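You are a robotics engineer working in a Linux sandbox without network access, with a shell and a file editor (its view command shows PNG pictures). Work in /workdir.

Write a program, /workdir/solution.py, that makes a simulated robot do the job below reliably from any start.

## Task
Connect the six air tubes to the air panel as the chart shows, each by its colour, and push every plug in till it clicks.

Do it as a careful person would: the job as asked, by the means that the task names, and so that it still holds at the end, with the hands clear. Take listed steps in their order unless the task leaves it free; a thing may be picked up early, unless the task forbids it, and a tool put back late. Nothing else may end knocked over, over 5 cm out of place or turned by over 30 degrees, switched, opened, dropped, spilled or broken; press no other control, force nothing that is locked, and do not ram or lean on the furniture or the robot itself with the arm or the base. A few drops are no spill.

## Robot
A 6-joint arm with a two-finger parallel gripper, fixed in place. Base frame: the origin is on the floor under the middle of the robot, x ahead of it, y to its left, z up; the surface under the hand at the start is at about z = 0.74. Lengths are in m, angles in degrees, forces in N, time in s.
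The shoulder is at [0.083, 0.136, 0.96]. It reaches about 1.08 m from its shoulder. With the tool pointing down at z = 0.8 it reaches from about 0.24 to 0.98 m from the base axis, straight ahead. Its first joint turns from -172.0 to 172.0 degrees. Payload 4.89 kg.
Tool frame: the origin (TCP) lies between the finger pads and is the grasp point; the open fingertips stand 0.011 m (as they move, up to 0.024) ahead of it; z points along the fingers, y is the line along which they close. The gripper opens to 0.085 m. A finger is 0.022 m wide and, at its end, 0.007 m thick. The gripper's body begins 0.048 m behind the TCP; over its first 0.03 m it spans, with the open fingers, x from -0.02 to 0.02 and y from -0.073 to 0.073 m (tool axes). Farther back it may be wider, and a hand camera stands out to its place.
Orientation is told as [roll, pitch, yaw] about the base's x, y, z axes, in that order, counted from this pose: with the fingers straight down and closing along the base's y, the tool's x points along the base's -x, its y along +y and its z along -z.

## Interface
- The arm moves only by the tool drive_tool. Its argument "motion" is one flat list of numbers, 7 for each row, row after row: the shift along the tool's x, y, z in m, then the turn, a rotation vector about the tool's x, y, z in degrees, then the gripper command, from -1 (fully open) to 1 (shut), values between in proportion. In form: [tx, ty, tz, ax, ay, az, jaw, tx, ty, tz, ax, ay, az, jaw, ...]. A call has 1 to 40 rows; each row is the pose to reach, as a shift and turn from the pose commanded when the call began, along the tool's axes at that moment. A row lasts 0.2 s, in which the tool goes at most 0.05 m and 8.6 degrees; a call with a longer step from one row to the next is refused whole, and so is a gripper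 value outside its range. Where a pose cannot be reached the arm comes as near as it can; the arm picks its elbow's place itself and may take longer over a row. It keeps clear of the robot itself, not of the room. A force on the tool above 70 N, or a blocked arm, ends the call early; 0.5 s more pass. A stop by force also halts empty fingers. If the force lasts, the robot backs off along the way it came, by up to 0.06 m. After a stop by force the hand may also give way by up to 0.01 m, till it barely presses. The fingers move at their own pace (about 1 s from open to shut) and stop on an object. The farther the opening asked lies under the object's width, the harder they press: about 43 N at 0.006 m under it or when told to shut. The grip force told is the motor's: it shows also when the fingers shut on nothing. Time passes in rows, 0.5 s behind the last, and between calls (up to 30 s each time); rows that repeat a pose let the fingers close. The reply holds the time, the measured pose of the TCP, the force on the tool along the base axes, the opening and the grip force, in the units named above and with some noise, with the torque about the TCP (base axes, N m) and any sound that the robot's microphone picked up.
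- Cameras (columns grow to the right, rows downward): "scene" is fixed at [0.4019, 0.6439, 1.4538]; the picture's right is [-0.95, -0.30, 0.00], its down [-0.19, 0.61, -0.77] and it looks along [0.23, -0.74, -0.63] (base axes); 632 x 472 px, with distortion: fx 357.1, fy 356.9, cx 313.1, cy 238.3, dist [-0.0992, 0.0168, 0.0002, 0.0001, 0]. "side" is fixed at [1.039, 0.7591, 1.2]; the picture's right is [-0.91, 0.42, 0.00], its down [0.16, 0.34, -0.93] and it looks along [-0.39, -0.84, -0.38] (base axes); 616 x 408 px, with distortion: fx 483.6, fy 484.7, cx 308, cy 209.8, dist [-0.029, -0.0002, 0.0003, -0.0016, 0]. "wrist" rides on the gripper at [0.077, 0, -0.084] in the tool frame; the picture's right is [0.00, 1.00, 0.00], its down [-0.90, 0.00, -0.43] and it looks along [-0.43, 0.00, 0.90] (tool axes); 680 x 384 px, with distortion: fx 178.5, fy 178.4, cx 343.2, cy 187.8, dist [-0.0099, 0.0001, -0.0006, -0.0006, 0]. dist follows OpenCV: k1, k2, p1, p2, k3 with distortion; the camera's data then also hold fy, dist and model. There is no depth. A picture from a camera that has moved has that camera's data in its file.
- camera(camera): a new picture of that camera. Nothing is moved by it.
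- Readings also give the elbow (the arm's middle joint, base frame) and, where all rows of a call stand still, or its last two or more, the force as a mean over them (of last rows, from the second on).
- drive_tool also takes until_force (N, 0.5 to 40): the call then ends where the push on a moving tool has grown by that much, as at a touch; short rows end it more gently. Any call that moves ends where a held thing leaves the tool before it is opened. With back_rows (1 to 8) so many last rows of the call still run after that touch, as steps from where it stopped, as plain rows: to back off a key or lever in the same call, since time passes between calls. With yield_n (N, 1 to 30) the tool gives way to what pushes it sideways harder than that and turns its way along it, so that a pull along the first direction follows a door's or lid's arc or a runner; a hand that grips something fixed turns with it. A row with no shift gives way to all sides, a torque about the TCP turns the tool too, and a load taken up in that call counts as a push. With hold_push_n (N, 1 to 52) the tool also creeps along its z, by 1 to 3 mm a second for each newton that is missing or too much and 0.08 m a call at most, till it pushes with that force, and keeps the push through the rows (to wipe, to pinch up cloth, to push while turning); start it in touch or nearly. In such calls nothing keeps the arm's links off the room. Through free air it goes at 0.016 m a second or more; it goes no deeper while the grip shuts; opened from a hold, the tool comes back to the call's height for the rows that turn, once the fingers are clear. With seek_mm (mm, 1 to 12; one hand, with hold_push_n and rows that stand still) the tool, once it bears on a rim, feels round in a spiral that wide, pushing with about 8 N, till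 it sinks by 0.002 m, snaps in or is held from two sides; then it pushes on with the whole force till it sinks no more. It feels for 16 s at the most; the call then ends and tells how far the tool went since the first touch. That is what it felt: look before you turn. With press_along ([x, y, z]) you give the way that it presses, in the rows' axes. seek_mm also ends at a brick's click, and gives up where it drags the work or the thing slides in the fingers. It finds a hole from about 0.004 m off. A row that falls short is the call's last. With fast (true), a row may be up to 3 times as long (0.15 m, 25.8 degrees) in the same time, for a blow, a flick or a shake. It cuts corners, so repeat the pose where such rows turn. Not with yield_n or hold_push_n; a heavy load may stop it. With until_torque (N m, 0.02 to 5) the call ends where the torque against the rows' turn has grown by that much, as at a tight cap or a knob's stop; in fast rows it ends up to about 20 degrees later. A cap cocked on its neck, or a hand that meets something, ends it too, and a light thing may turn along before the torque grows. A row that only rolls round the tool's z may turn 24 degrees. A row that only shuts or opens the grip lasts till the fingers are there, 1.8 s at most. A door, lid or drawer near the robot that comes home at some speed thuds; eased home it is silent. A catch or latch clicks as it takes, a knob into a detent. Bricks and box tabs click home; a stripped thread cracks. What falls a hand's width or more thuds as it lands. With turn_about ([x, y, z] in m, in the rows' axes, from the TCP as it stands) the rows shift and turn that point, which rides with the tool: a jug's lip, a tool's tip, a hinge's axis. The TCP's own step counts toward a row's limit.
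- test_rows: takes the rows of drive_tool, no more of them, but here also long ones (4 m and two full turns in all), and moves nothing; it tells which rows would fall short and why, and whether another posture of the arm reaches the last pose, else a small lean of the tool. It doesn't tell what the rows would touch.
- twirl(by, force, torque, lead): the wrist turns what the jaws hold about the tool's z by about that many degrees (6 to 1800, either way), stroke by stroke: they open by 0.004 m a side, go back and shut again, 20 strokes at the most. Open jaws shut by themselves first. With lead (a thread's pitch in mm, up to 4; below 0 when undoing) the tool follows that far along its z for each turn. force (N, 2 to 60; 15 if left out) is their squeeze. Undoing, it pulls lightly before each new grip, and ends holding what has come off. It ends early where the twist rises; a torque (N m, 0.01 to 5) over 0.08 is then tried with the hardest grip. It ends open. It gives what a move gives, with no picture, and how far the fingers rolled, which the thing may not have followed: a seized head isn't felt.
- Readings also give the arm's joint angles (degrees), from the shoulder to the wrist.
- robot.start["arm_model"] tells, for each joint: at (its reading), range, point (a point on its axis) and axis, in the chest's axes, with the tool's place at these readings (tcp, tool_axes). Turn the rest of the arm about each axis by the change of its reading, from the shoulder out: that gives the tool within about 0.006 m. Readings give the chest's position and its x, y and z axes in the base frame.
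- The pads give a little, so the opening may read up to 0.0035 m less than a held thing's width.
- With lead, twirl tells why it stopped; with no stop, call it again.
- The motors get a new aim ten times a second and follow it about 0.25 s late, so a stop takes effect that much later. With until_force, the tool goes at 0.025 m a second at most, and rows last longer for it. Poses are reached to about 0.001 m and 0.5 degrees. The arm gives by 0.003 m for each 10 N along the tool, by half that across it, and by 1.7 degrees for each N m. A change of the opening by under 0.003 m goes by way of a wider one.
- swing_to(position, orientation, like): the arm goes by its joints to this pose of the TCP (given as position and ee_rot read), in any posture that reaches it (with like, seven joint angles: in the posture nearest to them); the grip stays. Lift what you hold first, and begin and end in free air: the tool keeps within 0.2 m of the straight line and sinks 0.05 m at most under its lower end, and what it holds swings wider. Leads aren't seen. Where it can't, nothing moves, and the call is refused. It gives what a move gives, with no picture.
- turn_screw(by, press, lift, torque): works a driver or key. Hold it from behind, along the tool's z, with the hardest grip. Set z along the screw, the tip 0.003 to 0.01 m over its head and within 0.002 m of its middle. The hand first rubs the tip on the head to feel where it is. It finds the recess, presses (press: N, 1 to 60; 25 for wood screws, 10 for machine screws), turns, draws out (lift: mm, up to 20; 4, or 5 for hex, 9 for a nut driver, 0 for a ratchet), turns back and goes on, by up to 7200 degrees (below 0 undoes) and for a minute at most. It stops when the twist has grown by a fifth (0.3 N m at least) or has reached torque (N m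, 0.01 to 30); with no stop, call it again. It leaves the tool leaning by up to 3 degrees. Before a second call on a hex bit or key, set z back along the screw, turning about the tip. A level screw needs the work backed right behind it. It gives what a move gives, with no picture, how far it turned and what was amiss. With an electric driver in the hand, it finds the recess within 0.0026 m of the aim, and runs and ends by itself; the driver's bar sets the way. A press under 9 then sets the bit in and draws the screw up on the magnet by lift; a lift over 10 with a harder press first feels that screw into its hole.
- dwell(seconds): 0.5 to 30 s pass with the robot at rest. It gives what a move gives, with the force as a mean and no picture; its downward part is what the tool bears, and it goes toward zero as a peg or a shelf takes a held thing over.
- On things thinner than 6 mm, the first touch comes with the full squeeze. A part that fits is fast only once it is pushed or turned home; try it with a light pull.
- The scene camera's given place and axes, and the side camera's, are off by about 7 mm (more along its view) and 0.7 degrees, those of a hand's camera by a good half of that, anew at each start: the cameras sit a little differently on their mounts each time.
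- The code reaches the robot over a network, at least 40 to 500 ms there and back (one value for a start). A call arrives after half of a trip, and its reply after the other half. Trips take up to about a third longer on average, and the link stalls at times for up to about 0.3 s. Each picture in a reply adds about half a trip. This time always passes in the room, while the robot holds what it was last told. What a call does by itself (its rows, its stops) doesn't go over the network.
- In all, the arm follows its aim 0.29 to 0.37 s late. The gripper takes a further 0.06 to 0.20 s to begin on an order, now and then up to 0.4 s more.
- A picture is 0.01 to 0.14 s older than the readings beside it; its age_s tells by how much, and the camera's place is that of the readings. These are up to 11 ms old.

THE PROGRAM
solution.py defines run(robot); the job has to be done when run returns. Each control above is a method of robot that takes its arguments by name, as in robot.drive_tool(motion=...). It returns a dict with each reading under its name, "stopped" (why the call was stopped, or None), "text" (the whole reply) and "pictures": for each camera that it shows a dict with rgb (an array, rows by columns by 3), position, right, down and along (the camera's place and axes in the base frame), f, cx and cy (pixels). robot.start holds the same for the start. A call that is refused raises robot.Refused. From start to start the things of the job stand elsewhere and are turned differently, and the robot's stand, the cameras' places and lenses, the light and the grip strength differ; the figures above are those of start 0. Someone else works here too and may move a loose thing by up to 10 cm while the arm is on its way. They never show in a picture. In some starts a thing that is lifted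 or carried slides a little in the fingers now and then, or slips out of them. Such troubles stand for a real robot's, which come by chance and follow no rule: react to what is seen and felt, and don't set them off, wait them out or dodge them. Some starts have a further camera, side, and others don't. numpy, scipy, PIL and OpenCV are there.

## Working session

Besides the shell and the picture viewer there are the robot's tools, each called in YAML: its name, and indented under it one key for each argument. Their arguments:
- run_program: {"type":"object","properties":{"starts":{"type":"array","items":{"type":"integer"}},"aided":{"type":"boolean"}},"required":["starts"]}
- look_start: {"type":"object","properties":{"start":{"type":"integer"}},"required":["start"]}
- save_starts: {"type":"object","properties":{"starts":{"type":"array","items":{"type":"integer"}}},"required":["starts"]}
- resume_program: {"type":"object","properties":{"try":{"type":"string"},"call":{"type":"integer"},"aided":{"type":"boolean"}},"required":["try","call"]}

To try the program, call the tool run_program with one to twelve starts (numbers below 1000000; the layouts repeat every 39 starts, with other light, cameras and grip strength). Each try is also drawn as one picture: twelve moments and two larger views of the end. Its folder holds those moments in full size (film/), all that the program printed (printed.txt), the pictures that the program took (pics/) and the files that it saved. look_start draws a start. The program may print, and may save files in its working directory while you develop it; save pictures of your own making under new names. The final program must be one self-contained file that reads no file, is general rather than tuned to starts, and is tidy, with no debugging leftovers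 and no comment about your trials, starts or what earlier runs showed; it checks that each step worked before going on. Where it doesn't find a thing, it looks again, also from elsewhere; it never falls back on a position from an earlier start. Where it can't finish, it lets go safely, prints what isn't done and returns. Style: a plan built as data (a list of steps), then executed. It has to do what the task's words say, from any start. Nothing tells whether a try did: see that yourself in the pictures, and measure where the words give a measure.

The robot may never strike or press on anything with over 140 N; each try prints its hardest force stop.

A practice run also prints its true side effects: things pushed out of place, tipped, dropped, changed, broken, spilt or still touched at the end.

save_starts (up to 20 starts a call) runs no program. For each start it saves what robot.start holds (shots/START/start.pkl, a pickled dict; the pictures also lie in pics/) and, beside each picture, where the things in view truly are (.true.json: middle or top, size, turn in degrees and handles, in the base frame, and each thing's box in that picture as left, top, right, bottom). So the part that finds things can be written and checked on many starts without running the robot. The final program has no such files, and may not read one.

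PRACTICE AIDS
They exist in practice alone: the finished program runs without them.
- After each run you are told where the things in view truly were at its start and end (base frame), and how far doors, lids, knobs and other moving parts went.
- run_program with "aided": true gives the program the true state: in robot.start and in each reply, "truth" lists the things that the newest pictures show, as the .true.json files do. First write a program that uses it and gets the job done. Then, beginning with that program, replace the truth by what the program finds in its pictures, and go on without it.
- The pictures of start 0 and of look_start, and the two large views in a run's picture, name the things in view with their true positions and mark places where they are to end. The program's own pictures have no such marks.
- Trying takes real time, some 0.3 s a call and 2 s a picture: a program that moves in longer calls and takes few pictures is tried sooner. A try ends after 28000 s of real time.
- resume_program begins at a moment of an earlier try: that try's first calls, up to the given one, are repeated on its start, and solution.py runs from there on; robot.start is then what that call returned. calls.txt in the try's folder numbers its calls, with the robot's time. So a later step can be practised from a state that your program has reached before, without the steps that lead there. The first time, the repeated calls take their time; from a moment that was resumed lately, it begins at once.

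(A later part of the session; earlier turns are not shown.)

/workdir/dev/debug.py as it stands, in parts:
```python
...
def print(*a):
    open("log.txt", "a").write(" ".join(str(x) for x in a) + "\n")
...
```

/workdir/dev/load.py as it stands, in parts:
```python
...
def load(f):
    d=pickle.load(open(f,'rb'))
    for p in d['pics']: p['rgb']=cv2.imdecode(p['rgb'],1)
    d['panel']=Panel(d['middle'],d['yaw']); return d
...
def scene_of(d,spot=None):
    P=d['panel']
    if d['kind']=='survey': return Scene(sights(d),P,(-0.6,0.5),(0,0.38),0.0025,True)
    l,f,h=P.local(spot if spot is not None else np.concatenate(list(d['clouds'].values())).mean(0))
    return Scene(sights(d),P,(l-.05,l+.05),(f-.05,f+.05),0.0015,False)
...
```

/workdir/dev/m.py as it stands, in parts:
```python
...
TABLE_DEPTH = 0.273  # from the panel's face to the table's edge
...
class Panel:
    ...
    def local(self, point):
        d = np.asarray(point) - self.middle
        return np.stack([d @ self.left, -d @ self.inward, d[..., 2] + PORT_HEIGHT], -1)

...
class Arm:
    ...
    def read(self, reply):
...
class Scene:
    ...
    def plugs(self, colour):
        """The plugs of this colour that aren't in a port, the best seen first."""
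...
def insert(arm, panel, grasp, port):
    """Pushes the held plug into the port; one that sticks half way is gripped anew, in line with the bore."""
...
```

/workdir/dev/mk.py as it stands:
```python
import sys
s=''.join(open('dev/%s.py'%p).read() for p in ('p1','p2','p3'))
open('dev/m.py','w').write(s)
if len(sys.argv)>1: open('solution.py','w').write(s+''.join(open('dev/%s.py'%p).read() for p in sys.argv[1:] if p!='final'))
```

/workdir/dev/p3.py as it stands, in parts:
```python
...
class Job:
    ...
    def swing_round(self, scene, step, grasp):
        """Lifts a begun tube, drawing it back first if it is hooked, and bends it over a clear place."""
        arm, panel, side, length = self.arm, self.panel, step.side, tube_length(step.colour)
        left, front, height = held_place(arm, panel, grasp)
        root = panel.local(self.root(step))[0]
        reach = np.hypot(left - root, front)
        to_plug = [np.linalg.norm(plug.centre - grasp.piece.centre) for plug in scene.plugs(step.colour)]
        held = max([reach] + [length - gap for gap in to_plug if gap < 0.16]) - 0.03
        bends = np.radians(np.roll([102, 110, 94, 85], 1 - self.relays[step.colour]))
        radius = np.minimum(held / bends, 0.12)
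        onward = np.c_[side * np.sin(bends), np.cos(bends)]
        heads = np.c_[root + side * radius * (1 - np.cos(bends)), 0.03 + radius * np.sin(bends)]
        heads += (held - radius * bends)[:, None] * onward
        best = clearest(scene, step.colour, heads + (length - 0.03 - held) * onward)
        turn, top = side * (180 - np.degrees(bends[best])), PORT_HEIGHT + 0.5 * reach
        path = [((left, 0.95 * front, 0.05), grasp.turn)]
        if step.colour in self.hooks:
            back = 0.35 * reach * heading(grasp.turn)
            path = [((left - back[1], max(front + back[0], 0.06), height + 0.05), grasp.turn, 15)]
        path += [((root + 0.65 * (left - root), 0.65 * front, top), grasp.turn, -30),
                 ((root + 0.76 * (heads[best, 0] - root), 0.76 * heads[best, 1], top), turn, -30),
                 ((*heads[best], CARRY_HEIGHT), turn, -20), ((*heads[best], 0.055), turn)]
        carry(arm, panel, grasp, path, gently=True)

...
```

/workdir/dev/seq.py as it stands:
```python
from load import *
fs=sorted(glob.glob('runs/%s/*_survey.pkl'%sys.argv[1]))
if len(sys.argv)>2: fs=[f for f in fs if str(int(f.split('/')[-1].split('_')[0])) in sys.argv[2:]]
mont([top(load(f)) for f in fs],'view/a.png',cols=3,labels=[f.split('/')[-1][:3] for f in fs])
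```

```bash
cd /workdir && echo "023 199 4" > dev/resume.txt && python3 dev/mk.py debug expR && grep -n "call" runs/023_start199/log.txt | head -40; ls runs | tail -5
```

```text
1:01 green VALVE C call 40 next ['white', 'black', 'blue', 'red', 'yellow'] 
4:03 green FLAP BACK call 86 next ['black', 'blue', 'white', 'red', 'yellow'] 
7:05 black REGULATOR OUT call 126 next ['yellow', 'blue', 'red', 'white'] 
10:07 black VALVE P call 171 next ['blue', 'white', 'red', 'yellow'] 
12:09 black VALVE P call 202 next ['blue', 'white', 'red', 'yellow'] 
15:     ! call 207 ['lay_anew', 'carry'] stopped in row 19: the force on the tool changed by as much as was asked; t | heard None F [ 3.1  0.3 -4.2] [194.6 140.6 172.4]
18:10 black VALVE P call 232 next ['blue', 'white', 'red', 'yellow'] 
21:     ! call 239 ['set_down'] stopped in row 9: the force on the tool changed by as much as was asked; th | heard None F [-1.9 -0.1  0.5] [147.  136.1  37.3]
23:11 black VALVE P call 262 next ['blue', 'white', 'red', 'yellow'] 
25:     ! call 275 ['connect', 'carry'] stopped in row 14: the force on the tool changed by as much as was asked; t | heard None F [-2.1 -3.1 -2.1] [25.7 83.6 95.4]
28:13 black VALVE P call 300 next ['blue', 'white', 'red', 'yellow'] 
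31:     ! call 313 ['connect', 'carry'] stopped in row 15: the force on the tool changed by as much as was asked; t | heard None F [-2.4 -4.1 -2.2] [32.  83.8 95.6]
34:15 black VALVE P call 338 next ['blue', 'white', 'red', 'yellow'] 
36:     ! call 351 ['connect', 'carry'] stopped in row 15: the force on the tool changed by as much as was asked; t | heard None F [-1.6 -3.7 -1.3] [34.3 82.2 94.5]
39:17 yellow VALVE D call 376 next ['white', 'blue', 'red', 'black'] 
42:19 yellow EJECTOR AIR call 422 next ['black', 'blue', 'white', 'red'] 
45:21 red FLAP FOLD call 464 next ['blue', 'black', 'white'] 
48:23 red VALVE E call 507 next ['black', 'blue', 'white'] 
53:25 blue PRESS DOWN call 552 next ['black', 'white'] 
56:     ! call 559 ['lift_out', 'carry'] stopped in row 12: the force on the tool changed by as much as was asked; t | heard None F [ 1.9  0.3 -1.7] [-278.7  133.7  116.8]
59:26 blue PRESS DOWN call 584 next ['black', 'white'] 
62:28 blue VALVE B call 629 next ['black', 'white'] 
65:     ! call 636 ['set_down'] stopped in row 10: the force on the tool changed by as much as was asked; t | heard None F [-0.7 -0.4  1. ] [ 68.5 136.1  29.3]
67:29 blue VALVE B call 659 next ['black', 'white'] 
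70:     ! call 665 ['set_down'] stopped in row 10: the force on the tool changed by as much as was asked; t | heard None F [-0.5 -0.4  1. ] [ 64.2 140.2  29.3]
72:30 blue VALVE B call 688 next ['black', 'white'] 
75:32 white VALVE A call 728 next ['black'] 
77:34 black VALVE P call 759 next ['white'] 
79:36 black VALVE P call 790 next ['white'] 
82:     ! call 796 ['set_down'] stopped in row 12: the force on the tool changed by as much as was asked; t | heard None F [-1.4 -0.1  1.9] [ 23.  119.3  30.3]
84:37 white VALVE A call 819 next ['black'] 
86:39 white VALVE A call 850 next ['black'] 
88:41 black VALVE P call 881 next ['white'] 
92:42 white VALVE A call 910 next ['black'] 
94:44 black VALVE P call 941 next ['white'] 
97:45 white VALVE A call 970 next ['black'] 
100:     ! call 975 ['lift_out', 'carry'] stopped in row 4: the force on the tool changed by as much as was asked; th | heard None F [-2.5 -2.   0.9] [-183.9   31.4   32.3]
102:     ! call 976 ['put_back', 'carry'] stopped in row 3: the held thing left the tool; the commanded pose is now t | heard None F [-0.5 -0.2  0. ] [-183.7   43.9   62.9]
103:     ! call 977 ['set_down'] stopped in row 8: the force on the tool changed by as much as was asked; th | heard None F [-0.3 -0.7 -0.7] [-183.8   44.1   32.3]
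105:46 white VALVE A call 1000 next ['black'] 
023_start206
023_start207
023_start208
024_start199
025_start199
```

resume_program:
  try: "023_start199"
  call: 300

```text
start 199: the program ran to its end; ended at 909 s after 132 calls; force stops 6, the hardest at 95 N; side effects: none; picture: runs/026_start199/film.png
truly, at the start (base frame, m): black air tube middle [0.515, -0.143, 0.743]; black plug middle [0.669, 0.016, 0.747], turned -50.0 degrees; black plug middle [0.361, -0.302, 0.747], turned 137.0 degrees; blue air tube middle [0.562, -0.249, 0.743]; blue plug middle [0.716, -0.095, 0.747], turned -46.0 degrees; blue plug middle [0.409, -0.403, 0.747], turned -47.0 degrees; white air tube middle [0.629, -0.312, 0.751]; white plug middle [0.752, -0.191, 0.747], turned 128.0 degrees; white plug middle [0.506, -0.433, 0.747], turned -46.0 degrees; red air tube middle [0.687, -0.175, 0.744]; red plug middle [0.789, -0.059, 0.747], turned 141.0 degrees; red plug middle [0.584, -0.292, 0.747], turned -43.0 degrees; green air tube middle [0.742, -0.19, 0.754]; green plug middle [0.877, -0.022, 0.747], turned 139.0 degrees; green plug middle [0.631, -0.366, 0.802], turned -18.0 degrees; yellow air tube middle [0.585, -0.128, 0.743]
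truly, at the end (base frame, m): black air tube middle [0.756, -0.067, 0.772]; black plug middle [0.755, -0.221, 0.776], turned 47.0 degrees; black plug middle [0.904, -0.07, 0.776], turned 48.0 degrees; blue air tube middle [0.56, -0.247, 0.744]; blue plug middle [0.717, -0.096, 0.747], turned -46.0 degrees; blue plug middle [0.402, -0.396, 0.747], turned -47.0 degrees; white air tube middle [0.649, -0.266, 0.744]; white plug middle [0.765, -0.139, 0.747], turned -46.0 degrees; white plug middle [0.549, -0.407, 0.747], turned 149.0 degrees; red air tube middle [0.687, -0.175, 0.744]; red plug middle [0.789, -0.059, 0.747], turned 139.0 degrees; red plug middle [0.584, -0.292, 0.747], turned -42.0 degrees; green air tube middle [0.536, -0.291, 0.769]; green plug middle [0.68, -0.295, 0.776], turned 45.0 degrees; green plug middle [0.535, -0.44, 0.776], turned 44.0 degrees; yellow air tube middle [0.587, -0.117, 0.743]
Not done: blue to PRESS DOWN, blue to VALVE B, white to VALVE A, white to PRESS UP, red to FLAP FOLD, red to VALVE E, yellow to EJECTOR AIR, yellow to VALVE D. rounds 4 479 s
```

```bash
cd /workdir && cat runs/026_start199/log.txt; tail -140 runs/026_start199/calls.txt | cut -c1-160 | grep -n -i "force\|stop" | head
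```

```text
01 black VALVE P call 23 next ['blue', 'white', 'red', 'yellow'] 
   pick TUBE [253.4 253.8  13.1] fit 1.00 turn -156 pitch 18.5 cost 11.6 rp [ 10.  -18.5] open 20.0 [ 0.   0.  16.6]
   hold [-0.1  0.  19.9] width 5.2
     ! call 28 ['swing_round', 'carry'] stopped in row 25: the force on the tool changed by as much as was asked; t | heard None F [ 3.8  1.5 -3. ] [142.  136.2 178.5]
VALVE P: the black tube is caught
   hooks {}
   set down [313.8 224.6   6. ]
     ! call 33 ['attempt', 'let_go']  | heard thud F [-0.3 -0.5  1.1] [312.  224.9 150.3]
02 black VALVE P call 53 next ['blue', 'white', 'red', 'yellow'] 
   pick TUBE [298.5 252.7  13.4] fit 1.00 turn -169 pitch 18.2 cost 22.1 rp [  0.  -18.2] open 20.0 [ 0.  0. 14.]
   hold [ 0.6  0.  16.9] width 4.9
   set down [145.8 154.7   8. ]
03 black VALVE P call 82 next ['blue', 'white', 'red', 'yellow'] 
   pick plug [-37.3 187.7   6.5] fit 1.02 turn -87 pitch -2.2 cost 4.8 rp [-14.   0.] open 22.0 [-5.   0.  21.2]
   push True [-0.6 11.7  0.2] roll -0 w 13.5
05 white VALVE A call 122 next ['yellow', 'blue', 'red'] 
     ! call 125 ['lay_anew', 'rake'] stopped in row 11: the force on the tool changed by as much as was asked; t | heard None F [0.3 0.5 1.8] [36.1 22.  29. ]
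   RAKE [35.7 17.7  2.9] cost 19.0
Not done: blue to PRESS DOWN, blue to VALVE B, white to VALVE A, white to PRESS UP, red to FLAP FOLD, red to VALVE E, yellow to EJECTOR AIR, yellow to VALVE D.
```

```bash
cd /workdir && ls runs/026_start199 runs/026_start199/film; cat runs/026_start199/printed.txt | head; head -5 runs/026_start199/calls.txt | cut -c1-250; wc -l runs/026_start199/calls.txt; sed -n 320,340p runs/026_start199/calls.txt | cut -c1-250; grep -n "F \[" runs/023_start199/log.txt | cut -c1-220
```

```text
runs/026_start199:
01_survey.pkl
02_survey.pkl
03_survey.pkl
04_near.pkl
05_survey.pkl
calls.txt
film
film.png
log.txt
pics
printed.txt
solution.py

runs/026_start199/film:
00_262s.png
01_310s.png
02_347s.png
03_391s.png
04_435s.png
05_487s.png
06_550s.png
07_611s.png
08_683s.png
09_763s.png
10_850s.png
11_909s.png
Not done: blue to PRESS DOWN, blue to VALVE B, white to VALVE A, white to PRESS UP, red to FLAP FOLD, red to VALVE E, yellow to EJECTOR AIR, yellow to VALVE D. rounds 4 479 s
1 2.5 s drive_tool
2 4.3 s drive_tool
3 4.7 s camera
4 7.7 s drive_tool
5 8.0 s camera
432 runs/026_start199/calls.txt
320 652.1 s drive_tool
321 652.4 s camera
322 654.9 s drive_tool
323 655.1 s camera
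324 660.9 s drive_tool
325 664.0 s drive_tool
326 667.2 s drive_tool
327 668.7 s drive_tool
328 682.9 s drive_tool
329 693.7 s drive_tool
330 697.7 s drive_tool
331 699.0 s drive_tool
332 700.6 s drive_tool
333 702.1 s drive_tool
334 704.2 s drive_tool
335 704.5 s camera
336 706.9 s drive_tool
337 707.2 s camera
338 709.8 s drive_tool
339 710.1 s camera
340 712.7 s drive_tool
15:     ! call 207 ['lay_anew', 'carry'] stopped in row 19: the force on the tool changed by as much as was asked; t | heard None F [ 3.1  0.3 -4.2] [194.6 140.6 172.4]
21:     ! call 239 ['set_down'] stopped in row 9: the force on the tool changed by as much as was asked; th | heard None F [-1.9 -0.1  0.5] [147.  136.1  37.3]
25:     ! call 275 ['connect', 'carry'] stopped in row 14: the force on the tool changed by as much as was asked; t | heard None F [-2.1 -3.1 -2.1] [25.7 83.6 95.4]
31:     ! call 313 ['connect', 'carry'] stopped in row 15: the force on the tool changed by as much as was asked; t | heard None F [-2.4 -4.1 -2.2] [32.  83.8 95.6]
36:     ! call 351 ['connect', 'carry'] stopped in row 15: the force on the tool changed by as much as was asked; t | heard None F [-1.6 -3.7 -1.3] [34.3 82.2 94.5]
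56:     ! call 559 ['lift_out', 'carry'] stopped in row 12: the force on the tool changed by as much as was asked; t | heard None F [ 1.9  0.3 -1.7] [-278.7  133.7  116.8]
65:     ! call 636 ['set_down'] stopped in row 10: the force on the tool changed by as much as was asked; t | heard None F [-0.7 -0.4  1. ] [ 68.5 136.1  29.3]
70:     ! call 665 ['set_down'] stopped in row 10: the force on the tool changed by as much as was asked; t | heard None F [-0.5 -0.4  1. ] [ 64.2 140.2  29.3]
82:     ! call 796 ['set_down'] stopped in row 12: the force on the tool changed by as much as was asked; t | heard None F [-1.4 -0.1  1.9] [ 23.  119.3  30.3]
100:     ! call 975 ['lift_out', 'carry'] stopped in row 4: the force on the tool changed by as much as was asked; th | heard None F [-2.5 -2.   0.9] [-183.9   31.4   32.3]
102:     ! call 976 ['put_back', 'carry'] stopped in row 3: the held thing left the tool; the commanded pose is now t | heard None F [-0.5 -0.2  0. ] [-183.7   43.9   62.9]
103:     ! call 977 ['set_down'] stopped in row 8: the force on the tool changed by as much as was asked; th | heard None F [-0.3 -0.7 -0.7] [-183.8   44.1   32.3]
```

View /workdir/runs/026_start199/film.png

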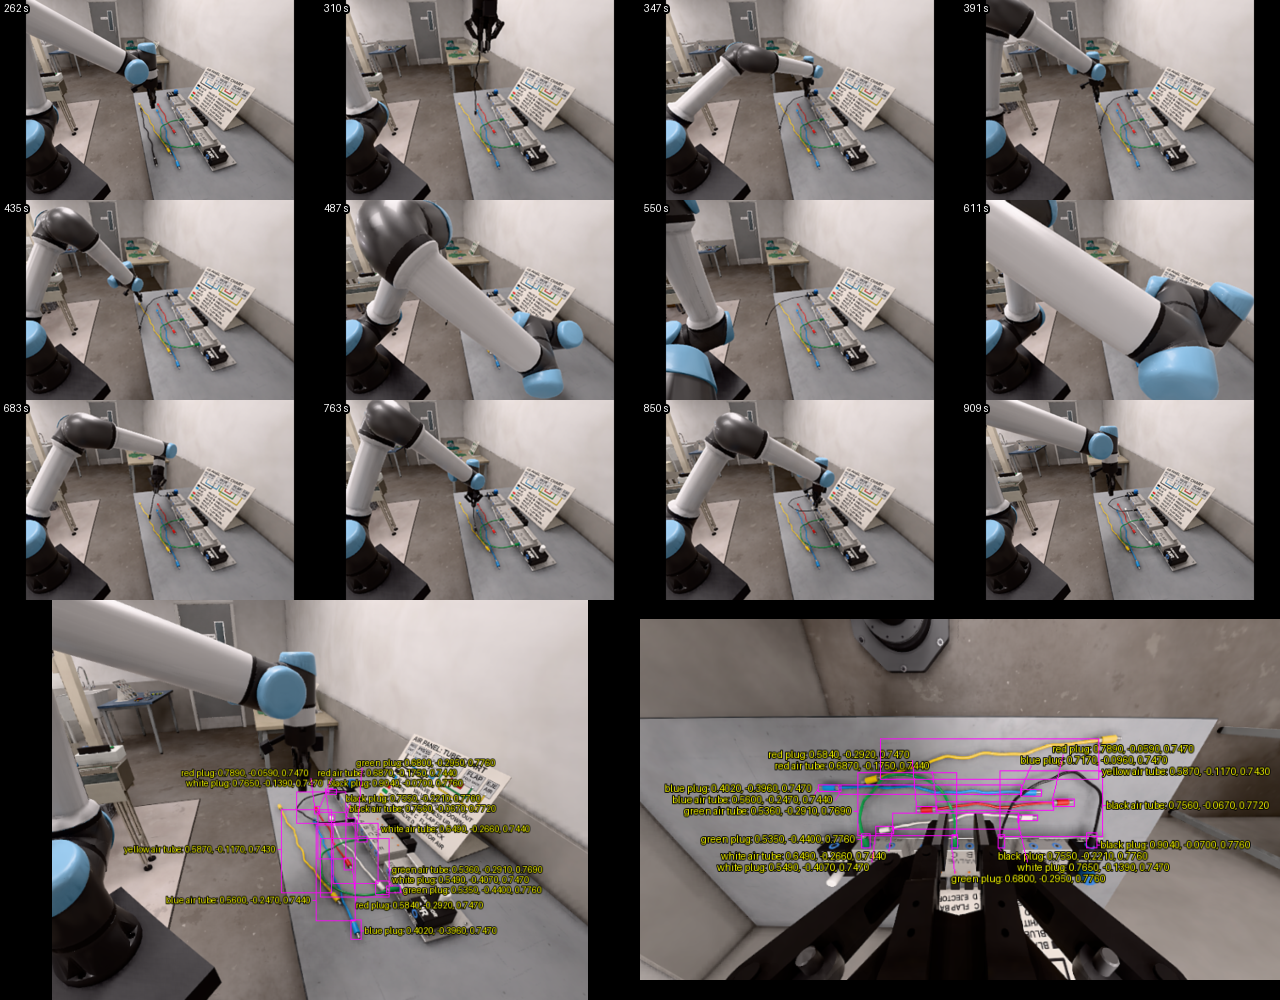

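```bash
cd /workdir && cat dev/t22.py; cat dev/load.py; cat > /tmp/q.py <<'E'
import sys; sys.path.insert(0,'dev')
exec(open('dev/t22.py').read().split('for ')[0]) if False else None
E
python3 dev/mk.py; python3 dev/t22.py runs/026_start199:1 2>&1 | head -40
```

```text
from load import *
import time
for a in sys.argv[1:]:
    r,k=a.split(':'); f=sorted(glob.glob('runs/%s/*_survey.pkl'%r))[int(k)]
    d=load(f); sc=scene_of(d); P=d['panel']; arm=fake_arm(int(r.split('start')[1])%39); job=Job(arm,P)
    job.done={s for c in COLOURS for s in job.steps[c] if sc.in_port(c,s.port)>0.7}
    t=time.time(); plan=job.plan(sc); print(a,[s.colour[:2]+':'+s.port.split()[1] for s in plan],'%.1fs'%(time.time()-t))
    for c in COLOURS:
        st=job.open_steps(c)
        if st: print('  ',c,'rank %.1f'%job.rank(sc,c),[('P' if g.grip is SLEEVE_GRIP else 'T','%.1f'%g.cost,str(P.local(g.piece.centre)*1000),round(g.turn),str(g.angles[:2])) for g in job.ways(sc,st[0])[:2]])
import sys,glob,pickle; sys.path.insert(0,'/workdir/dev'); sys.path.insert(0,'/workdir')
from m import *; from data import toolpose; from mont import mont
np.set_printoptions(precision=1,suppress=True,linewidth=160)
def load(f):
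    d=pickle.load(open(f,'rb'))
    for p in d['pics']: p['rgb']=cv2.imdecode(p['rgb'],1)
    d['panel']=Panel(d['middle'],d['yaw']); return d
def sights(d): return [Sight(View(p,d['mount']),d['panel'],*toolpose(p)) for p in d['pics']]
def gmask(v):
    t,R=toolpose(v.picture); op=np.ones(v.rgb.shape[:2],np.float32)
    for o in GRIPPER_OUTLINES: cv2.fillConvexPoly(op,cv2.convexHull(v.project(np.r_[o,np.multiply(o,(1,-1,1))]@R.T+t).astype(np.int32)),0)
    return op
def top(d,cell=0.0016):
    """one-viewpoint-per-column mosaic"""
    P=d['panel']; front,left=np.meshgrid(np.arange(-0.03,0.37,cell),np.arange(0.48,-0.52,-cell),indexing='ij')
    pts=P.point(left,front,0.012); acc=np.zeros(pts.shape);W=np.zeros(pts.shape[:2])
    for p in d['pics']:
        v=View(p,d['mount']); im=v.sample(np.dstack([p['rgb'].astype(np.float32),gmask(v)]),pts)
        w=(im[...,3]>0.99)/np.linalg.norm(pts-v.origin,axis=-1)**(60)*(1 if P.local(v.origin)[1]<0.15 else 1e-30)
        acc+=im[...,:3]*w[...,None];W+=w
    return np.uint8(acc/(W[...,None]+1e-30))[...,::-1].copy()
class FakeRobot:
    def test_rows(s,motion): return {'text':'ok'}
    def __init__(s): s.start=pickle.load(open('/workdir/shots/0/start.pkl','rb'))
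def fake_arm(start=0):
    r=FakeRobot(); r.start=pickle.load(open('/workdir/shots/%d/start.pkl'%start,'rb')); return Arm(r)
def scene_of(d,spot=None):
    P=d['panel']
    if d['kind']=='survey': return Scene(sights(d),P,(-0.6,0.5),(0,0.38),0.0025,True)
    l,f,h=P.local(spot if spot is not None else np.concatenate(list(d['clouds'].values())).mean(0))
    return Scene(sights(d),P,(l-.05,l+.05),(f-.05,f+.05),0.0015,False)
COL=dict(black=(0,0,0),blue=(255,100,0),white=(255,255,255),red=(0,0,255),green=(0,160,0),yellow=(0,220,220))
def px(u,f,cell=0.0016): return (int((0.48-u)/cell),int((f+0.03)/cell))
def cloudpic(sc,shape):
    im=np.full(shape,150,np.uint8); im2=im.copy(); P=sc.panel
    for c,cl in sc.clouds.items():
        for u,fr,h in P.local(cl): cv2.circle(im,px(u,fr),1,COL[c],-1); cv2.circle(im2,(px(u,0)[0],int(120-h/0.0016)),1,COL[c],-1)
    return im,im2
def mark(im,sc,plugs):
    for p in plugs:
        a=sc.panel.local(p.centre); b=sc.panel.local(p.centre+0.04*p.axis)
        cv2.arrowedLine(im,px(*a[:2]),px(*b[:2]),(255,0,255),1); cv2.putText(im,'%s%.2f'%(p.colour[0],p.fit),px(a[0],a[1]-.012),0,0.35,(128,0,128),1)
Traceback (most recent call last):
  File "/workdir/dev/t22.py", line 4, in <module>
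    r,k=a.split(':'); f=sorted(glob.glob('runs/%s/*_survey.pkl'%r))[int(k)]
                        ~~~~~~~~~~~~~~~~~~~~~~~~~~~~~~~~~~~~~~~~~~~^^^^^^^^
IndexError: list index out of range
```

```bash
cd /workdir && cat > dev/t40.py <<'E'
from load import *
d=load(sys.argv[1]); sc=scene_of(d); P=d['panel']
for c in sys.argv[2:]:
    for p in sc.plugs(c): print(c,P.local(p.centre)*1000,'%.2f'%p.fit,p.axis)
E
python3 dev/t40.py runs/026_start199/01_survey.pkl black; python3 dev/t40.py runs/026_start199/02_survey.pkl black; python3 dev/seq.py runs/026_start199 1 2 3 5
```

```text
black [271.9 228.1  19.6] 0.60 [ 1.  -0.1  0.2]Traceback (most recent call last):
  File "/workdir/dev/seq.py", line 4, in <module>
    mont([top(load(f)) for f in fs],'view/a.png',cols=3,labels=[f.split('/')[-1][:3] for f in fs])
    ~~~~^^^^^^^^^^^^^^^^^^^^^^^^^^^^^^^^^^^^^^^^^^^^^^^^^^^^^^^^^^^^^^^^^^^^^^^^^^^^^^^^^^^^^^^^^^
  File "/workdir/mont.py", line 4, in mont
    h=max(i.shape[0] for i in ims);w=max(i.shape[1] for i in ims)
ValueError: max() iterable argument is empty
```

View /workdir/view/a.png

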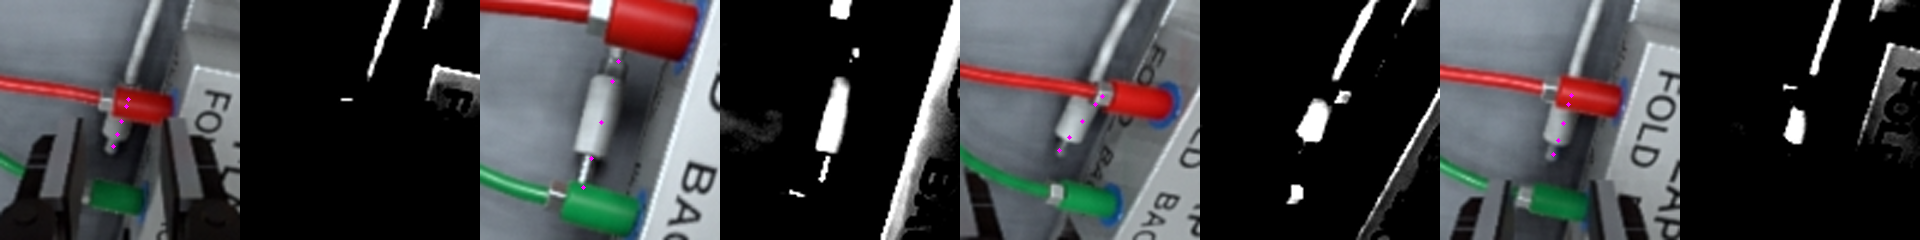

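```bash
cd /workdir && python3 - <<'E'
s=open('dev/p3.py').read()
old="""        to_plug = [np.linalg.norm(plug.centre - grasp.piece.centre) for plug in scene.plugs(step.colour)]
"""
new="""        to_plug = [np.linalg.norm(plug.centre - grasp.piece.centre) for plug in scene.plugs(step.colour)
                   if plug.fit > 0.8 and panel.local(plug.centre)[1] < TABLE_DEPTH]
"""
assert old in s
open('dev/p3.py','w').write(s.replace(old,new))
E
echo "023 199 3 doubt" > dev/resume.txt && python3 dev/mk.py debug expR
```

```text
(no output)
```

resume_program:
  try: "023_start199"
  call: 126

```text
start 199: the program ran to its end; ended at 502 s after 111 calls; force stops 0; side effects: none; picture: runs/027_start199/film.png
truly, at the start (base frame, m): black air tube middle [0.515, -0.143, 0.743]; black plug middle [0.669, 0.016, 0.747], turned -50.0 degrees; black plug middle [0.361, -0.302, 0.747], turned 137.0 degrees; blue air tube middle [0.562, -0.249, 0.743]; blue plug middle [0.716, -0.095, 0.747], turned -46.0 degrees; blue plug middle [0.409, -0.403, 0.747], turned -47.0 degrees; white air tube middle [0.629, -0.312, 0.751]; white plug middle [0.752, -0.191, 0.747], turned 128.0 degrees; white plug middle [0.506, -0.433, 0.747], turned -46.0 degrees; red air tube middle [0.687, -0.175, 0.744]; red plug middle [0.789, -0.059, 0.747], turned 141.0 degrees; red plug middle [0.584, -0.292, 0.747], turned -43.0 degrees; green air tube middle [0.742, -0.19, 0.754]; green plug middle [0.877, -0.022, 0.747], turned 139.0 degrees; green plug middle [0.631, -0.366, 0.802], turned -18.0 degrees; yellow air tube middle [0.585, -0.128, 0.743]
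truly, at the end (base frame, m): black air tube middle [0.734, -0.116, 0.775]; black plug middle [0.601, -0.282, 0.765], turned 46.0 degrees; black plug middle [0.905, -0.071, 0.776], turned 42.0 degrees; blue air tube middle [0.56, -0.247, 0.744]; blue plug middle [0.716, -0.095, 0.747], turned -44.0 degrees; blue plug middle [0.402, -0.396, 0.747], turned -46.0 degrees; white air tube middle [0.676, -0.296, 0.744]; white plug middle [0.802, -0.178, 0.747], turned 133.0 degrees; white plug middle [0.55, -0.414, 0.747], turned -42.0 degrees; red air tube middle [0.687, -0.175, 0.744]; red plug middle [0.789, -0.059, 0.747], turned 139.0 degrees; red plug middle [0.584, -0.292, 0.747], turned -41.0 degrees; green air tube middle [0.538, -0.29, 0.763]; green plug middle [0.68, -0.295, 0.776], turned 45.0 degrees; green plug middle [0.536, -0.44, 0.776], turned 44.0 degrees; yellow air tube middle [0.585, -0.128, 0.743]
Not done: black to VALVE P, blue to PRESS DOWN, blue to VALVE B, white to VALVE A, white to PRESS UP, red to FLAP FOLD, red to VALVE E, yellow to VALVE D, yellow to EJECTOR AIR. rounds 3 349 s
```

```bash
cd /workdir && cat runs/027_start199/log.txt; cat dev/seq.py
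```

```text
01 green VALVE C call 23 next ['black', 'blue', 'white', 'red', 'yellow'] doubted
   regrip
   push False [-0.8 15.2 -0.4] roll -1 w 13.6
     ! call 30 ['press_home', 'holds_fast'] stopped in row 4: the force on the tool changed by as much as was asked; th | heard None F [-0.2  1.3  0.1] [-18.3  19.4  52.4]
02 green FLAP BACK call 54 next ['black', 'blue', 'white', 'red', 'yellow'] doubted
   regrip
   push False [-0.  14.1 -0.3] roll 0 w 14.1
     ! call 61 ['press_home', 'holds_fast'] stopped in row 4: the force on the tool changed by as much as was asked; th | heard None F [-0.5  0.5  0.5] [-222.5   18.8   52.2]
03 black REGULATOR OUT call 85 next ['white', 'yellow', 'blue', 'red'] 
   pick plug [-245.5  230.9    5.8] fit 1.05 turn -90 pitch -1.1 cost 0.0 rp [0. 0.] open 22.0 [-5.   0.  17.5]
   push True [-0.5 13.  -0.2] roll -0 w 13.5
Not done: black to VALVE P, blue to PRESS DOWN, blue to VALVE B, white to VALVE A, white to PRESS UP, red to FLAP FOLD, red to VALVE E, yellow to VALVE D, yellow to EJECTOR AIR.
from load import *
fs=sorted(glob.glob('runs/%s/*_survey.pkl'%sys.argv[1]))
if len(sys.argv)>2: fs=[f for f in fs if str(int(f.split('/')[-1].split('_')[0])) in sys.argv[2:]]
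mont([top(load(f)) for f in fs],'view/a.png',cols=3,labels=[f.split('/')[-1][:3] for f in fs])
```

```bash
cd /workdir && python3 dev/mk.py debug; rm -rf runs/02[4-7]_start199/pics; df -h /workdir | tail -1
```

```text
/dev/vda        252G  7.7G   74G  10% /
```

run_program:
  starts: [238,242,259,270,237,251,258,248]

```text
start 238: the program ran to its end; ended at 1373 s after 625 calls; force stops 0; side effects: none; picture: runs/028_start238/film.png
truly, at the start (base frame, m): black air tube middle [0.515, -0.143, 0.743]; black plug middle [0.669, 0.016, 0.747], turned -50.0 degrees; black plug middle [0.361, -0.302, 0.747], turned 137.0 degrees; blue air tube middle [0.562, -0.249, 0.743]; blue plug middle [0.716, -0.095, 0.747], turned -46.0 degrees; blue plug middle [0.409, -0.403, 0.747], turned -47.0 degrees; white air tube middle [0.629, -0.312, 0.751]; white plug middle [0.752, -0.191, 0.747], turned 128.0 degrees; white plug middle [0.506, -0.433, 0.747], turned -46.0 degrees; red air tube middle [0.687, -0.175, 0.744]; red plug middle [0.789, -0.059, 0.747], turned 141.0 degrees; red plug middle [0.584, -0.292, 0.747], turned -43.0 degrees; green air tube middle [0.742, -0.19, 0.754]; green plug middle [0.877, -0.022, 0.747], turned 139.0 degrees; green plug middle [0.631, -0.366, 0.802], turned -18.0 degrees; yellow air tube middle [0.585, -0.128, 0.743]
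truly, at the end (base frame, m): black air tube middle [0.756, -0.068, 0.768]; black plug middle [0.755, -0.221, 0.776], turned -160.0 degrees; black plug middle [0.905, -0.071, 0.776], turned -95.0 degrees; blue air tube middle [0.7, -0.126, 0.773]; blue plug middle [0.705, -0.27, 0.777], turned -148.0 degrees; blue plug middle [0.85, -0.126, 0.776], turned -102.0 degrees; white air tube middle [0.705, -0.143, 0.772]; white plug middle [0.811, -0.164, 0.776], turned -135.0 degrees; white plug middle [0.73, -0.246, 0.776], turned -134.0 degrees; red air tube middle [0.54, -0.318, 0.768]; red plug middle [0.574, -0.401, 0.776], turned -106.0 degrees; red plug middle [0.631, -0.344, 0.776], turned -148.0 degrees; green air tube middle [0.536, -0.291, 0.767]; green plug middle [0.68, -0.295, 0.776], turned 45.0 degrees; green plug middle [0.535, -0.44, 0.776], turned 45.0 degrees; yellow air tube middle [0.478, -0.345, 0.769]
All twelve plugs clicked in. rounds 14 1060 s

start 242: the program ran to its end; ended at 1193 s after 590 calls; force stops 0; side effects: none; picture: runs/028_start242/film.png
truly, at the start (base frame, m): black air tube middle [0.664, 0.14, 0.745]; black plug middle [0.806, 0.31, 0.747], turned 140.0 degrees; black plug middle [0.525, -0.032, 0.748], turned -62.0 degrees; blue air tube middle [0.652, -0.065, 0.743]; blue plug middle [0.826, 0.065, 0.747], turned -53.0 degrees; blue plug middle [0.477, -0.195, 0.747], turned -53.0 degrees; white air tube middle [0.657, -0.128, 0.744]; white plug middle [0.781, -0.008, 0.747], turned 133.0 degrees; white plug middle [0.541, -0.256, 0.747], turned -41.0 degrees; red air tube middle [0.759, -0.023, 0.748]; red plug middle [0.884, 0.068, 0.747], turned 126.0 degrees; red plug middle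 [0.641, -0.123, 0.747], turned -50.0 degrees; green air tube middle [0.781, 0.087, 0.743]; green plug middle [0.959, 0.213, 0.747], turned -59.0 degrees; green plug middle [0.607, -0.044, 0.747], turned 131.0 degrees; yellow air tube middle [0.529, -0.009, 0.743]
truly, at the end (base frame, m): black air tube middle [0.793, 0.11, 0.767]; black plug middle [0.94, 0.106, 0.776], turned 46.0 degrees; black plug middle [0.79, -0.044, 0.776], turned 41.0 degrees; blue air tube middle [0.737, 0.052, 0.772]; blue plug middle [0.886, 0.051, 0.776], turned 43.0 degrees; blue plug middle [0.741, -0.093, 0.777], turned 31.0 degrees; white air tube middle [0.746, 0.038, 0.766]; white plug middle [0.847, 0.013, 0.776], turned 46.0 degrees; white plug middle [0.765, -0.069, 0.776], turned 46.0 degrees; red air tube middle [0.583, -0.135, 0.776]; red plug middle [0.667, -0.167, 0.776], turned 42.0 degrees; red plug middle [0.61, -0.225, 0.776], turned 46.0 degrees; green air tube middle [0.572, -0.112, 0.768]; green plug middle [0.571, -0.263, 0.776], turned 42.0 degrees; green plug middle [0.716, -0.118, 0.776], turned 42.0 degrees; yellow air tube middle [0.522, -0.155, 0.763]
All twelve plugs clicked in. rounds 13 983 s

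start 259: the program ran to its end; ended at 1272 s after 588 calls; force stops 0; side effects: none; picture: runs/028_start259/film.png
truly, at the start (base frame, m): black air tube middle [0.691, 0.045, 0.743]; black plug middle [0.867, 0.179, 0.747], turned -58.0 degrees; black plug middle [0.516, -0.09, 0.747], turned 129.0 degrees; blue air tube middle [0.547, -0.258, 0.744]; blue plug middle [0.649, -0.066, 0.75], turned 160.0 degrees; blue plug middle [0.436, -0.445, 0.747], turned -33.0 degrees; white air tube middle [0.383, -0.18, 0.728]; white plug middle [0.284, -0.122, 0.617], turned -155.0 degrees; white plug middle [0.524, -0.256, 0.752], turned 66.0 degrees; red air tube middle [0.439, -0.152, 0.745]; red plug middle [0.303, -0.156, 0.686], turned 132.0 degrees; red plug middle [0.591, -0.153, 0.75], turned -91.0 degrees; green air tube middle [0.691, -0.045, 0.743]; green plug middle [0.866, 0.084, 0.747], turned -55.0 degrees; green plug middle [0.518, -0.177, 0.747], turned 131.0 degrees; yellow air tube middle [0.61, -0.196, 0.746]
truly, at the end (base frame, m): black air tube middle [0.791, 0.038, 0.773]; black plug middle [0.94, 0.035, 0.776], turned -137.0 degrees; black plug middle [0.789, -0.114, 0.777], turned 30.0 degrees; blue air tube middle [0.736, -0.019, 0.767]; blue plug middle [0.74, -0.164, 0.776], turned 47.0 degrees; blue plug middle [0.885, -0.02, 0.776], turned -100.0 degrees; white air tube middle [0.741, -0.037, 0.771]; white plug middle [0.847, -0.058, 0.776], turned 45.0 degrees; white plug middle [0.765, -0.139, 0.776], turned 46.0 degrees; red air tube middle [0.584, -0.204, 0.771]; red plug middle [0.667, -0.238, 0.776], turned -138.0 degrees; red plug middle [0.609, -0.295, 0.776], turned -134.0 degrees; green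 air tube middle [0.572, -0.183, 0.773]; green plug middle [0.571, -0.334, 0.777], turned -164.0 degrees; green plug middle [0.716, -0.189, 0.776], turned -132.0 degrees; yellow air tube middle [0.522, -0.223, 0.768]
All twelve plugs clicked in. rounds 13 1035 s

start 270: the program ran to its end; ended at 1186 s after 589 calls; force stops 0; side effects: none; picture: runs/028_start270/film.png
truly, at the start (base frame, m): black air tube middle [0.546, 0.072, 0.743]; black plug middle [0.705, 0.227, 0.747], turned -54.0 degrees; black plug middle [0.388, -0.082, 0.747], turned 136.0 degrees; blue air tube middle [0.547, -0.071, 0.745]; blue plug middle [0.701, 0.083, 0.748], turned 158.0 degrees; blue plug middle [0.389, -0.22, 0.747], turned -49.0 degrees; white air tube middle [0.622, -0.086, 0.744]; white plug middle [0.735, 0.044, 0.747], turned 143.0 degrees; white plug middle [0.509, -0.217, 0.747], turned -47.0 degrees; red air tube middle [0.737, 0.002, 0.744]; red plug middle [0.844, 0.114, 0.747], turned 139.0 degrees; red plug middle [0.629, -0.109, 0.747], turned -45.0 degrees; green air tube middle [0.706, 0.072, 0.744]; green plug middle [0.902, 0.168, 0.747], turned 118.0 degrees; green plug middle [0.509, -0.018, 0.753], turned -38.0 degrees; yellow air tube middle [0.549, 0.022, 0.743]
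truly, at the end (base frame, m): black air tube middle [0.721, 0.109, 0.767]; black plug middle [0.87, 0.106, 0.776], turned 47.0 degrees; black plug middle [0.719, -0.044, 0.776], turned -127.0 degrees; blue air tube middle [0.664, 0.051, 0.771]; blue plug middle [0.67, -0.094, 0.776], turned -144.0 degrees; blue plug middle [0.815, 0.051, 0.776], turned -101.0 degrees; white air tube middle [0.675, 0.038, 0.766]; white plug middle [0.694, -0.069, 0.776], turned -110.0 degrees; white plug middle [0.776, 0.012, 0.776], turned -152.0 degrees; red air tube middle [0.506, -0.14, 0.77]; red plug middle [0.539, -0.225, 0.776], turned 45.0 degrees; red plug middle [0.596, -0.167, 0.776], turned 44.0 degrees; green air tube middle [0.502, -0.113, 0.764]; green plug middle [0.645, -0.118, 0.776], turned 40.0 degrees; green plug middle [0.5, -0.263, 0.776], turned 41.0 degrees; yellow air tube middle [0.451, -0.154, 0.767]
All twelve plugs clicked in. rounds 13 966 s

start 237: the program ran to its end; ended at 1255 s after 628 calls; force stops 0; side effects: none; picture: runs/028_start237/film.png
truly, at the start (base frame, m): black air tube middle [0.565, -0.438, 0.746]; black plug middle [0.77, -0.521, 0.747], turned 71.0 degrees; black plug middle [0.355, -0.369, 0.747], turned -107.0 degrees; blue air tube middle [0.47, -0.571, 0.743]; blue plug middle [0.687, -0.563, 0.747], turned -89.0 degrees; blue plug middle [0.252, -0.576, 0.747], turned -93.0 degrees; white air tube middle [0.317, -0.54, 0.744]; white plug middle [0.49, -0.546, 0.747], turned 91.0 degrees; white plug middle [0.146, -0.522, 0.747], turned -98.0 degrees; red air tube middle [0.479, -0.501, 0.744]; red plug middle [0.634, -0.499, 0.747], turned 93.0 degrees; red plug middle [0.324, -0.502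, 0.747], turned -91.0 degrees; green air tube middle [0.528, -0.456, 0.743]; green plug middle [0.745, -0.453, 0.747], turned 93.0 degrees; green plug middle [0.31, -0.458, 0.747], turned 92.0 degrees; yellow air tube middle [0.451, -0.419, 0.748]
truly, at the end (base frame, m): black air tube middle [0.637, -0.482, 0.769]; black plug middle [0.74, -0.59, 0.776], turned 2.0 degrees; black plug middle [0.527, -0.59, 0.776], turned 176.0 degrees; blue air tube middle [0.558, -0.484, 0.765]; blue plug middle [0.458, -0.59, 0.776], turned 0.0 degrees; blue plug middle [0.662, -0.59, 0.776], turned 0.0 degrees; white air tube middle [0.554, -0.501, 0.768]; white plug middle [0.608, -0.59, 0.776], turned -178.0 degrees; white plug middle [0.492, -0.59, 0.776], turned 176.0 degrees; red air tube middle [0.307, -0.507, 0.772]; red plug middle [0.353, -0.59, 0.776], turned 9.0 degrees; red plug middle [0.272, -0.59, 0.776], turned 0.0 degrees; green air tube middle [0.325, -0.484, 0.767]; green plug middle [0.423, -0.59, 0.776], turned 175.0 degrees; green plug middle [0.218, -0.59, 0.776], turned 179.0 degrees; yellow air tube middle [0.269, -0.479, 0.766]
All twelve plugs clicked in. rounds 12 1020 s

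start 251: the program ran to its end; ended at 1347 s after 740 calls; force stops 0; side effects: none; picture: runs/028_start251/film.png
truly, at the start (base frame, m): black air tube middle [0.417, -0.462, 0.743]; black plug middle [0.638, -0.465, 0.747], turned 94.0 degrees; black plug middle [0.2, -0.429, 0.747], turned -101.0 degrees; blue air tube middle [0.295, -0.635, 0.743]; blue plug middle [0.51, -0.671, 0.747], turned -100.0 degrees; blue plug middle [0.08, -0.6, 0.747], turned -99.0 degrees; white air tube middle [0.236, -0.673, 0.744]; white plug middle [0.408, -0.673, 0.747], turned 94.0 degrees; white plug middle [0.063, -0.674, 0.747], turned -96.0 degrees; red air tube middle [0.452, -0.617, 0.744]; red plug middle [0.606, -0.63, 0.747], turned 88.0 degrees; red plug middle [0.298, -0.603, 0.747], turned -96.0 degrees; green air tube middle [0.322, -0.53, 0.743]; green plug middle [0.533, -0.584, 0.747], turned 78.0 degrees; green plug middle [0.112, -0.471, 0.747], turned 71.0 degrees; yellow air tube middle [0.238, -0.563, 0.746]
truly, at the end (base frame, m): black air tube middle [0.537, -0.582, 0.768]; black plug middle [0.64, -0.69, 0.776], turned -176.0 degrees; black plug middle [0.427, -0.69, 0.776], turned 180.0 degrees; blue air tube middle [0.457, -0.584, 0.766]; blue plug middle [0.358, -0.69, 0.776], turned -3.0 degrees; blue plug middle [0.562, -0.69, 0.776], turned -172.0 degrees; white air tube middle [0.454, -0.601, 0.767]; white plug middle [0.507, -0.69, 0.776], turned -1.0 degrees; white plug middle [0.392, -0.69, 0.776], turned 4.0 degrees; red air tube middle [0.207, -0.606, 0.772]; red plug middle [0.172, -0.69, 0.776], turned 3.0 degrees; red plug middle [0.253, -0.689, 0.776], turned -17.0 degrees; green air tube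 middle [0.225, -0.585, 0.763]; green plug middle [0.322, -0.69, 0.776], turned 13.0 degrees; green plug middle [0.118, -0.69, 0.776], turned 2.0 degrees; yellow air tube middle [0.161, -0.578, 0.766]
All twelve plugs clicked in. rounds 12 1085 s

start 258: the program ran to its end; ended at 1264 s after 595 calls; force stops 0; side effects: none; picture: runs/028_start258/film.png
truly, at the start (base frame, m): black air tube middle [0.665, -0.062, 0.743]; black plug middle [0.831, 0.084, 0.747], turned -54.0 degrees; black plug middle [0.5, -0.209, 0.747], turned 133.0 degrees; blue air tube middle [0.596, -0.281, 0.743]; blue plug middle [0.746, -0.123, 0.747], turned -45.0 degrees; blue plug middle [0.446, -0.438, 0.747], turned -45.0 degrees; white air tube middle [0.655, -0.309, 0.744]; white plug middle [0.793, -0.207, 0.747], turned 131.0 degrees; white plug middle [0.516, -0.412, 0.747], turned -67.0 degrees; red air tube middle [0.799, -0.229, 0.744]; red plug middle [0.908, -0.119, 0.747], turned 138.0 degrees; red plug middle [0.69, -0.339, 0.747], turned -46.0 degrees; green air tube middle [0.816, -0.135, 0.743]; green plug middle [0.983, 0.005, 0.747], turned -56.0 degrees; green plug middle [0.65, -0.275, 0.747], turned 134.0 degrees; yellow air tube middle [0.553, -0.196, 0.743]
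truly, at the end (base frame, m): black air tube middle [0.828, -0.067, 0.769]; black plug middle [0.976, -0.071, 0.776], turned 52.0 degrees; black plug middle [0.825, -0.221, 0.776], turned -129.0 degrees; blue air tube middle [0.77, -0.126, 0.773]; blue plug middle [0.776, -0.27, 0.777], turned -150.0 degrees; blue plug middle [0.921, -0.126, 0.776], turned -116.0 degrees; white air tube middle [0.782, -0.138, 0.768]; white plug middle [0.882, -0.164, 0.776], turned 56.0 degrees; white plug middle [0.801, -0.246, 0.776], turned 30.0 degrees; red air tube middle [0.612, -0.317, 0.771]; red plug middle [0.702, -0.344, 0.776], turned 41.0 degrees; red plug middle [0.645, -0.402, 0.776], turned 46.0 degrees; green air tube middle [0.608, -0.289, 0.767]; green plug middle [0.751, -0.295, 0.776], turned -138.0 degrees; green plug middle [0.606, -0.44, 0.776], turned -137.0 degrees; yellow air tube middle [0.557, -0.331, 0.763]
All twelve plugs clicked in. rounds 13 989 s

start 248: the program ran to its end; ended at 1248 s after 587 calls; force stops 0; side effects: none; picture: runs/028_start248/film.png
truly, at the start (base frame, m): black air tube middle [0.639, 0.045, 0.743]; black plug middle [0.791, 0.207, 0.747], turned -48.0 degrees; black plug middle [0.488, -0.116, 0.747], turned 138.0 degrees; blue air tube middle [0.732, -0.051, 0.745]; blue plug middle [0.861, 0.122, 0.748], turned -133.0 degrees; blue plug middle [0.572, -0.196, 0.747], turned -55.0 degrees; white air tube middle [0.649, -0.208, 0.744]; white plug middle [0.777, -0.093, 0.747], turned 136.0 degrees; white plug middle [0.521, -0.324, 0.747], turned -54.0 degrees; red air tube middle [0.855, 0.081, 0.749]; red plug middle [0.986, 0.165, 0.747], turned -58.0 degrees; red plug middle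 [0.72, 0.006, 0.747], turned 118.0 degrees; green air tube middle [0.806, 0.08, 0.745]; green plug middle [0.933, 0.253, 0.747], turned 136.0 degrees; green plug middle [0.717, -0.117, 0.748], turned -39.0 degrees; yellow air tube middle [0.588, -0.088, 0.743]
truly, at the end (base frame, m): black air tube middle [0.864, 0.11, 0.769]; black plug middle [0.861, -0.044, 0.776], turned 52.0 degrees; black plug middle [1.011, 0.106, 0.776], turned -134.0 degrees; blue air tube middle [0.805, 0.051, 0.772]; blue plug middle [0.811, -0.094, 0.777], turned 50.0 degrees; blue plug middle [0.956, 0.051, 0.776], turned 37.0 degrees; white air tube middle [0.817, 0.038, 0.768]; white plug middle [0.918, 0.012, 0.776], turned 56.0 degrees; white plug middle [0.836, -0.069, 0.776], turned 33.0 degrees; red air tube middle [0.653, -0.135, 0.777]; red plug middle [0.737, -0.167, 0.776], turned 43.0 degrees; red plug middle [0.68, -0.225, 0.776], turned 46.0 degrees; green air tube middle [0.636, -0.12, 0.771]; green plug middle [0.642, -0.263, 0.776], turned -134.0 degrees; green plug middle [0.787, -0.119, 0.776], turned -139.0 degrees; yellow air tube middle [0.593, -0.154, 0.764]
All twelve plugs clicked in. rounds 13 982 s
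```

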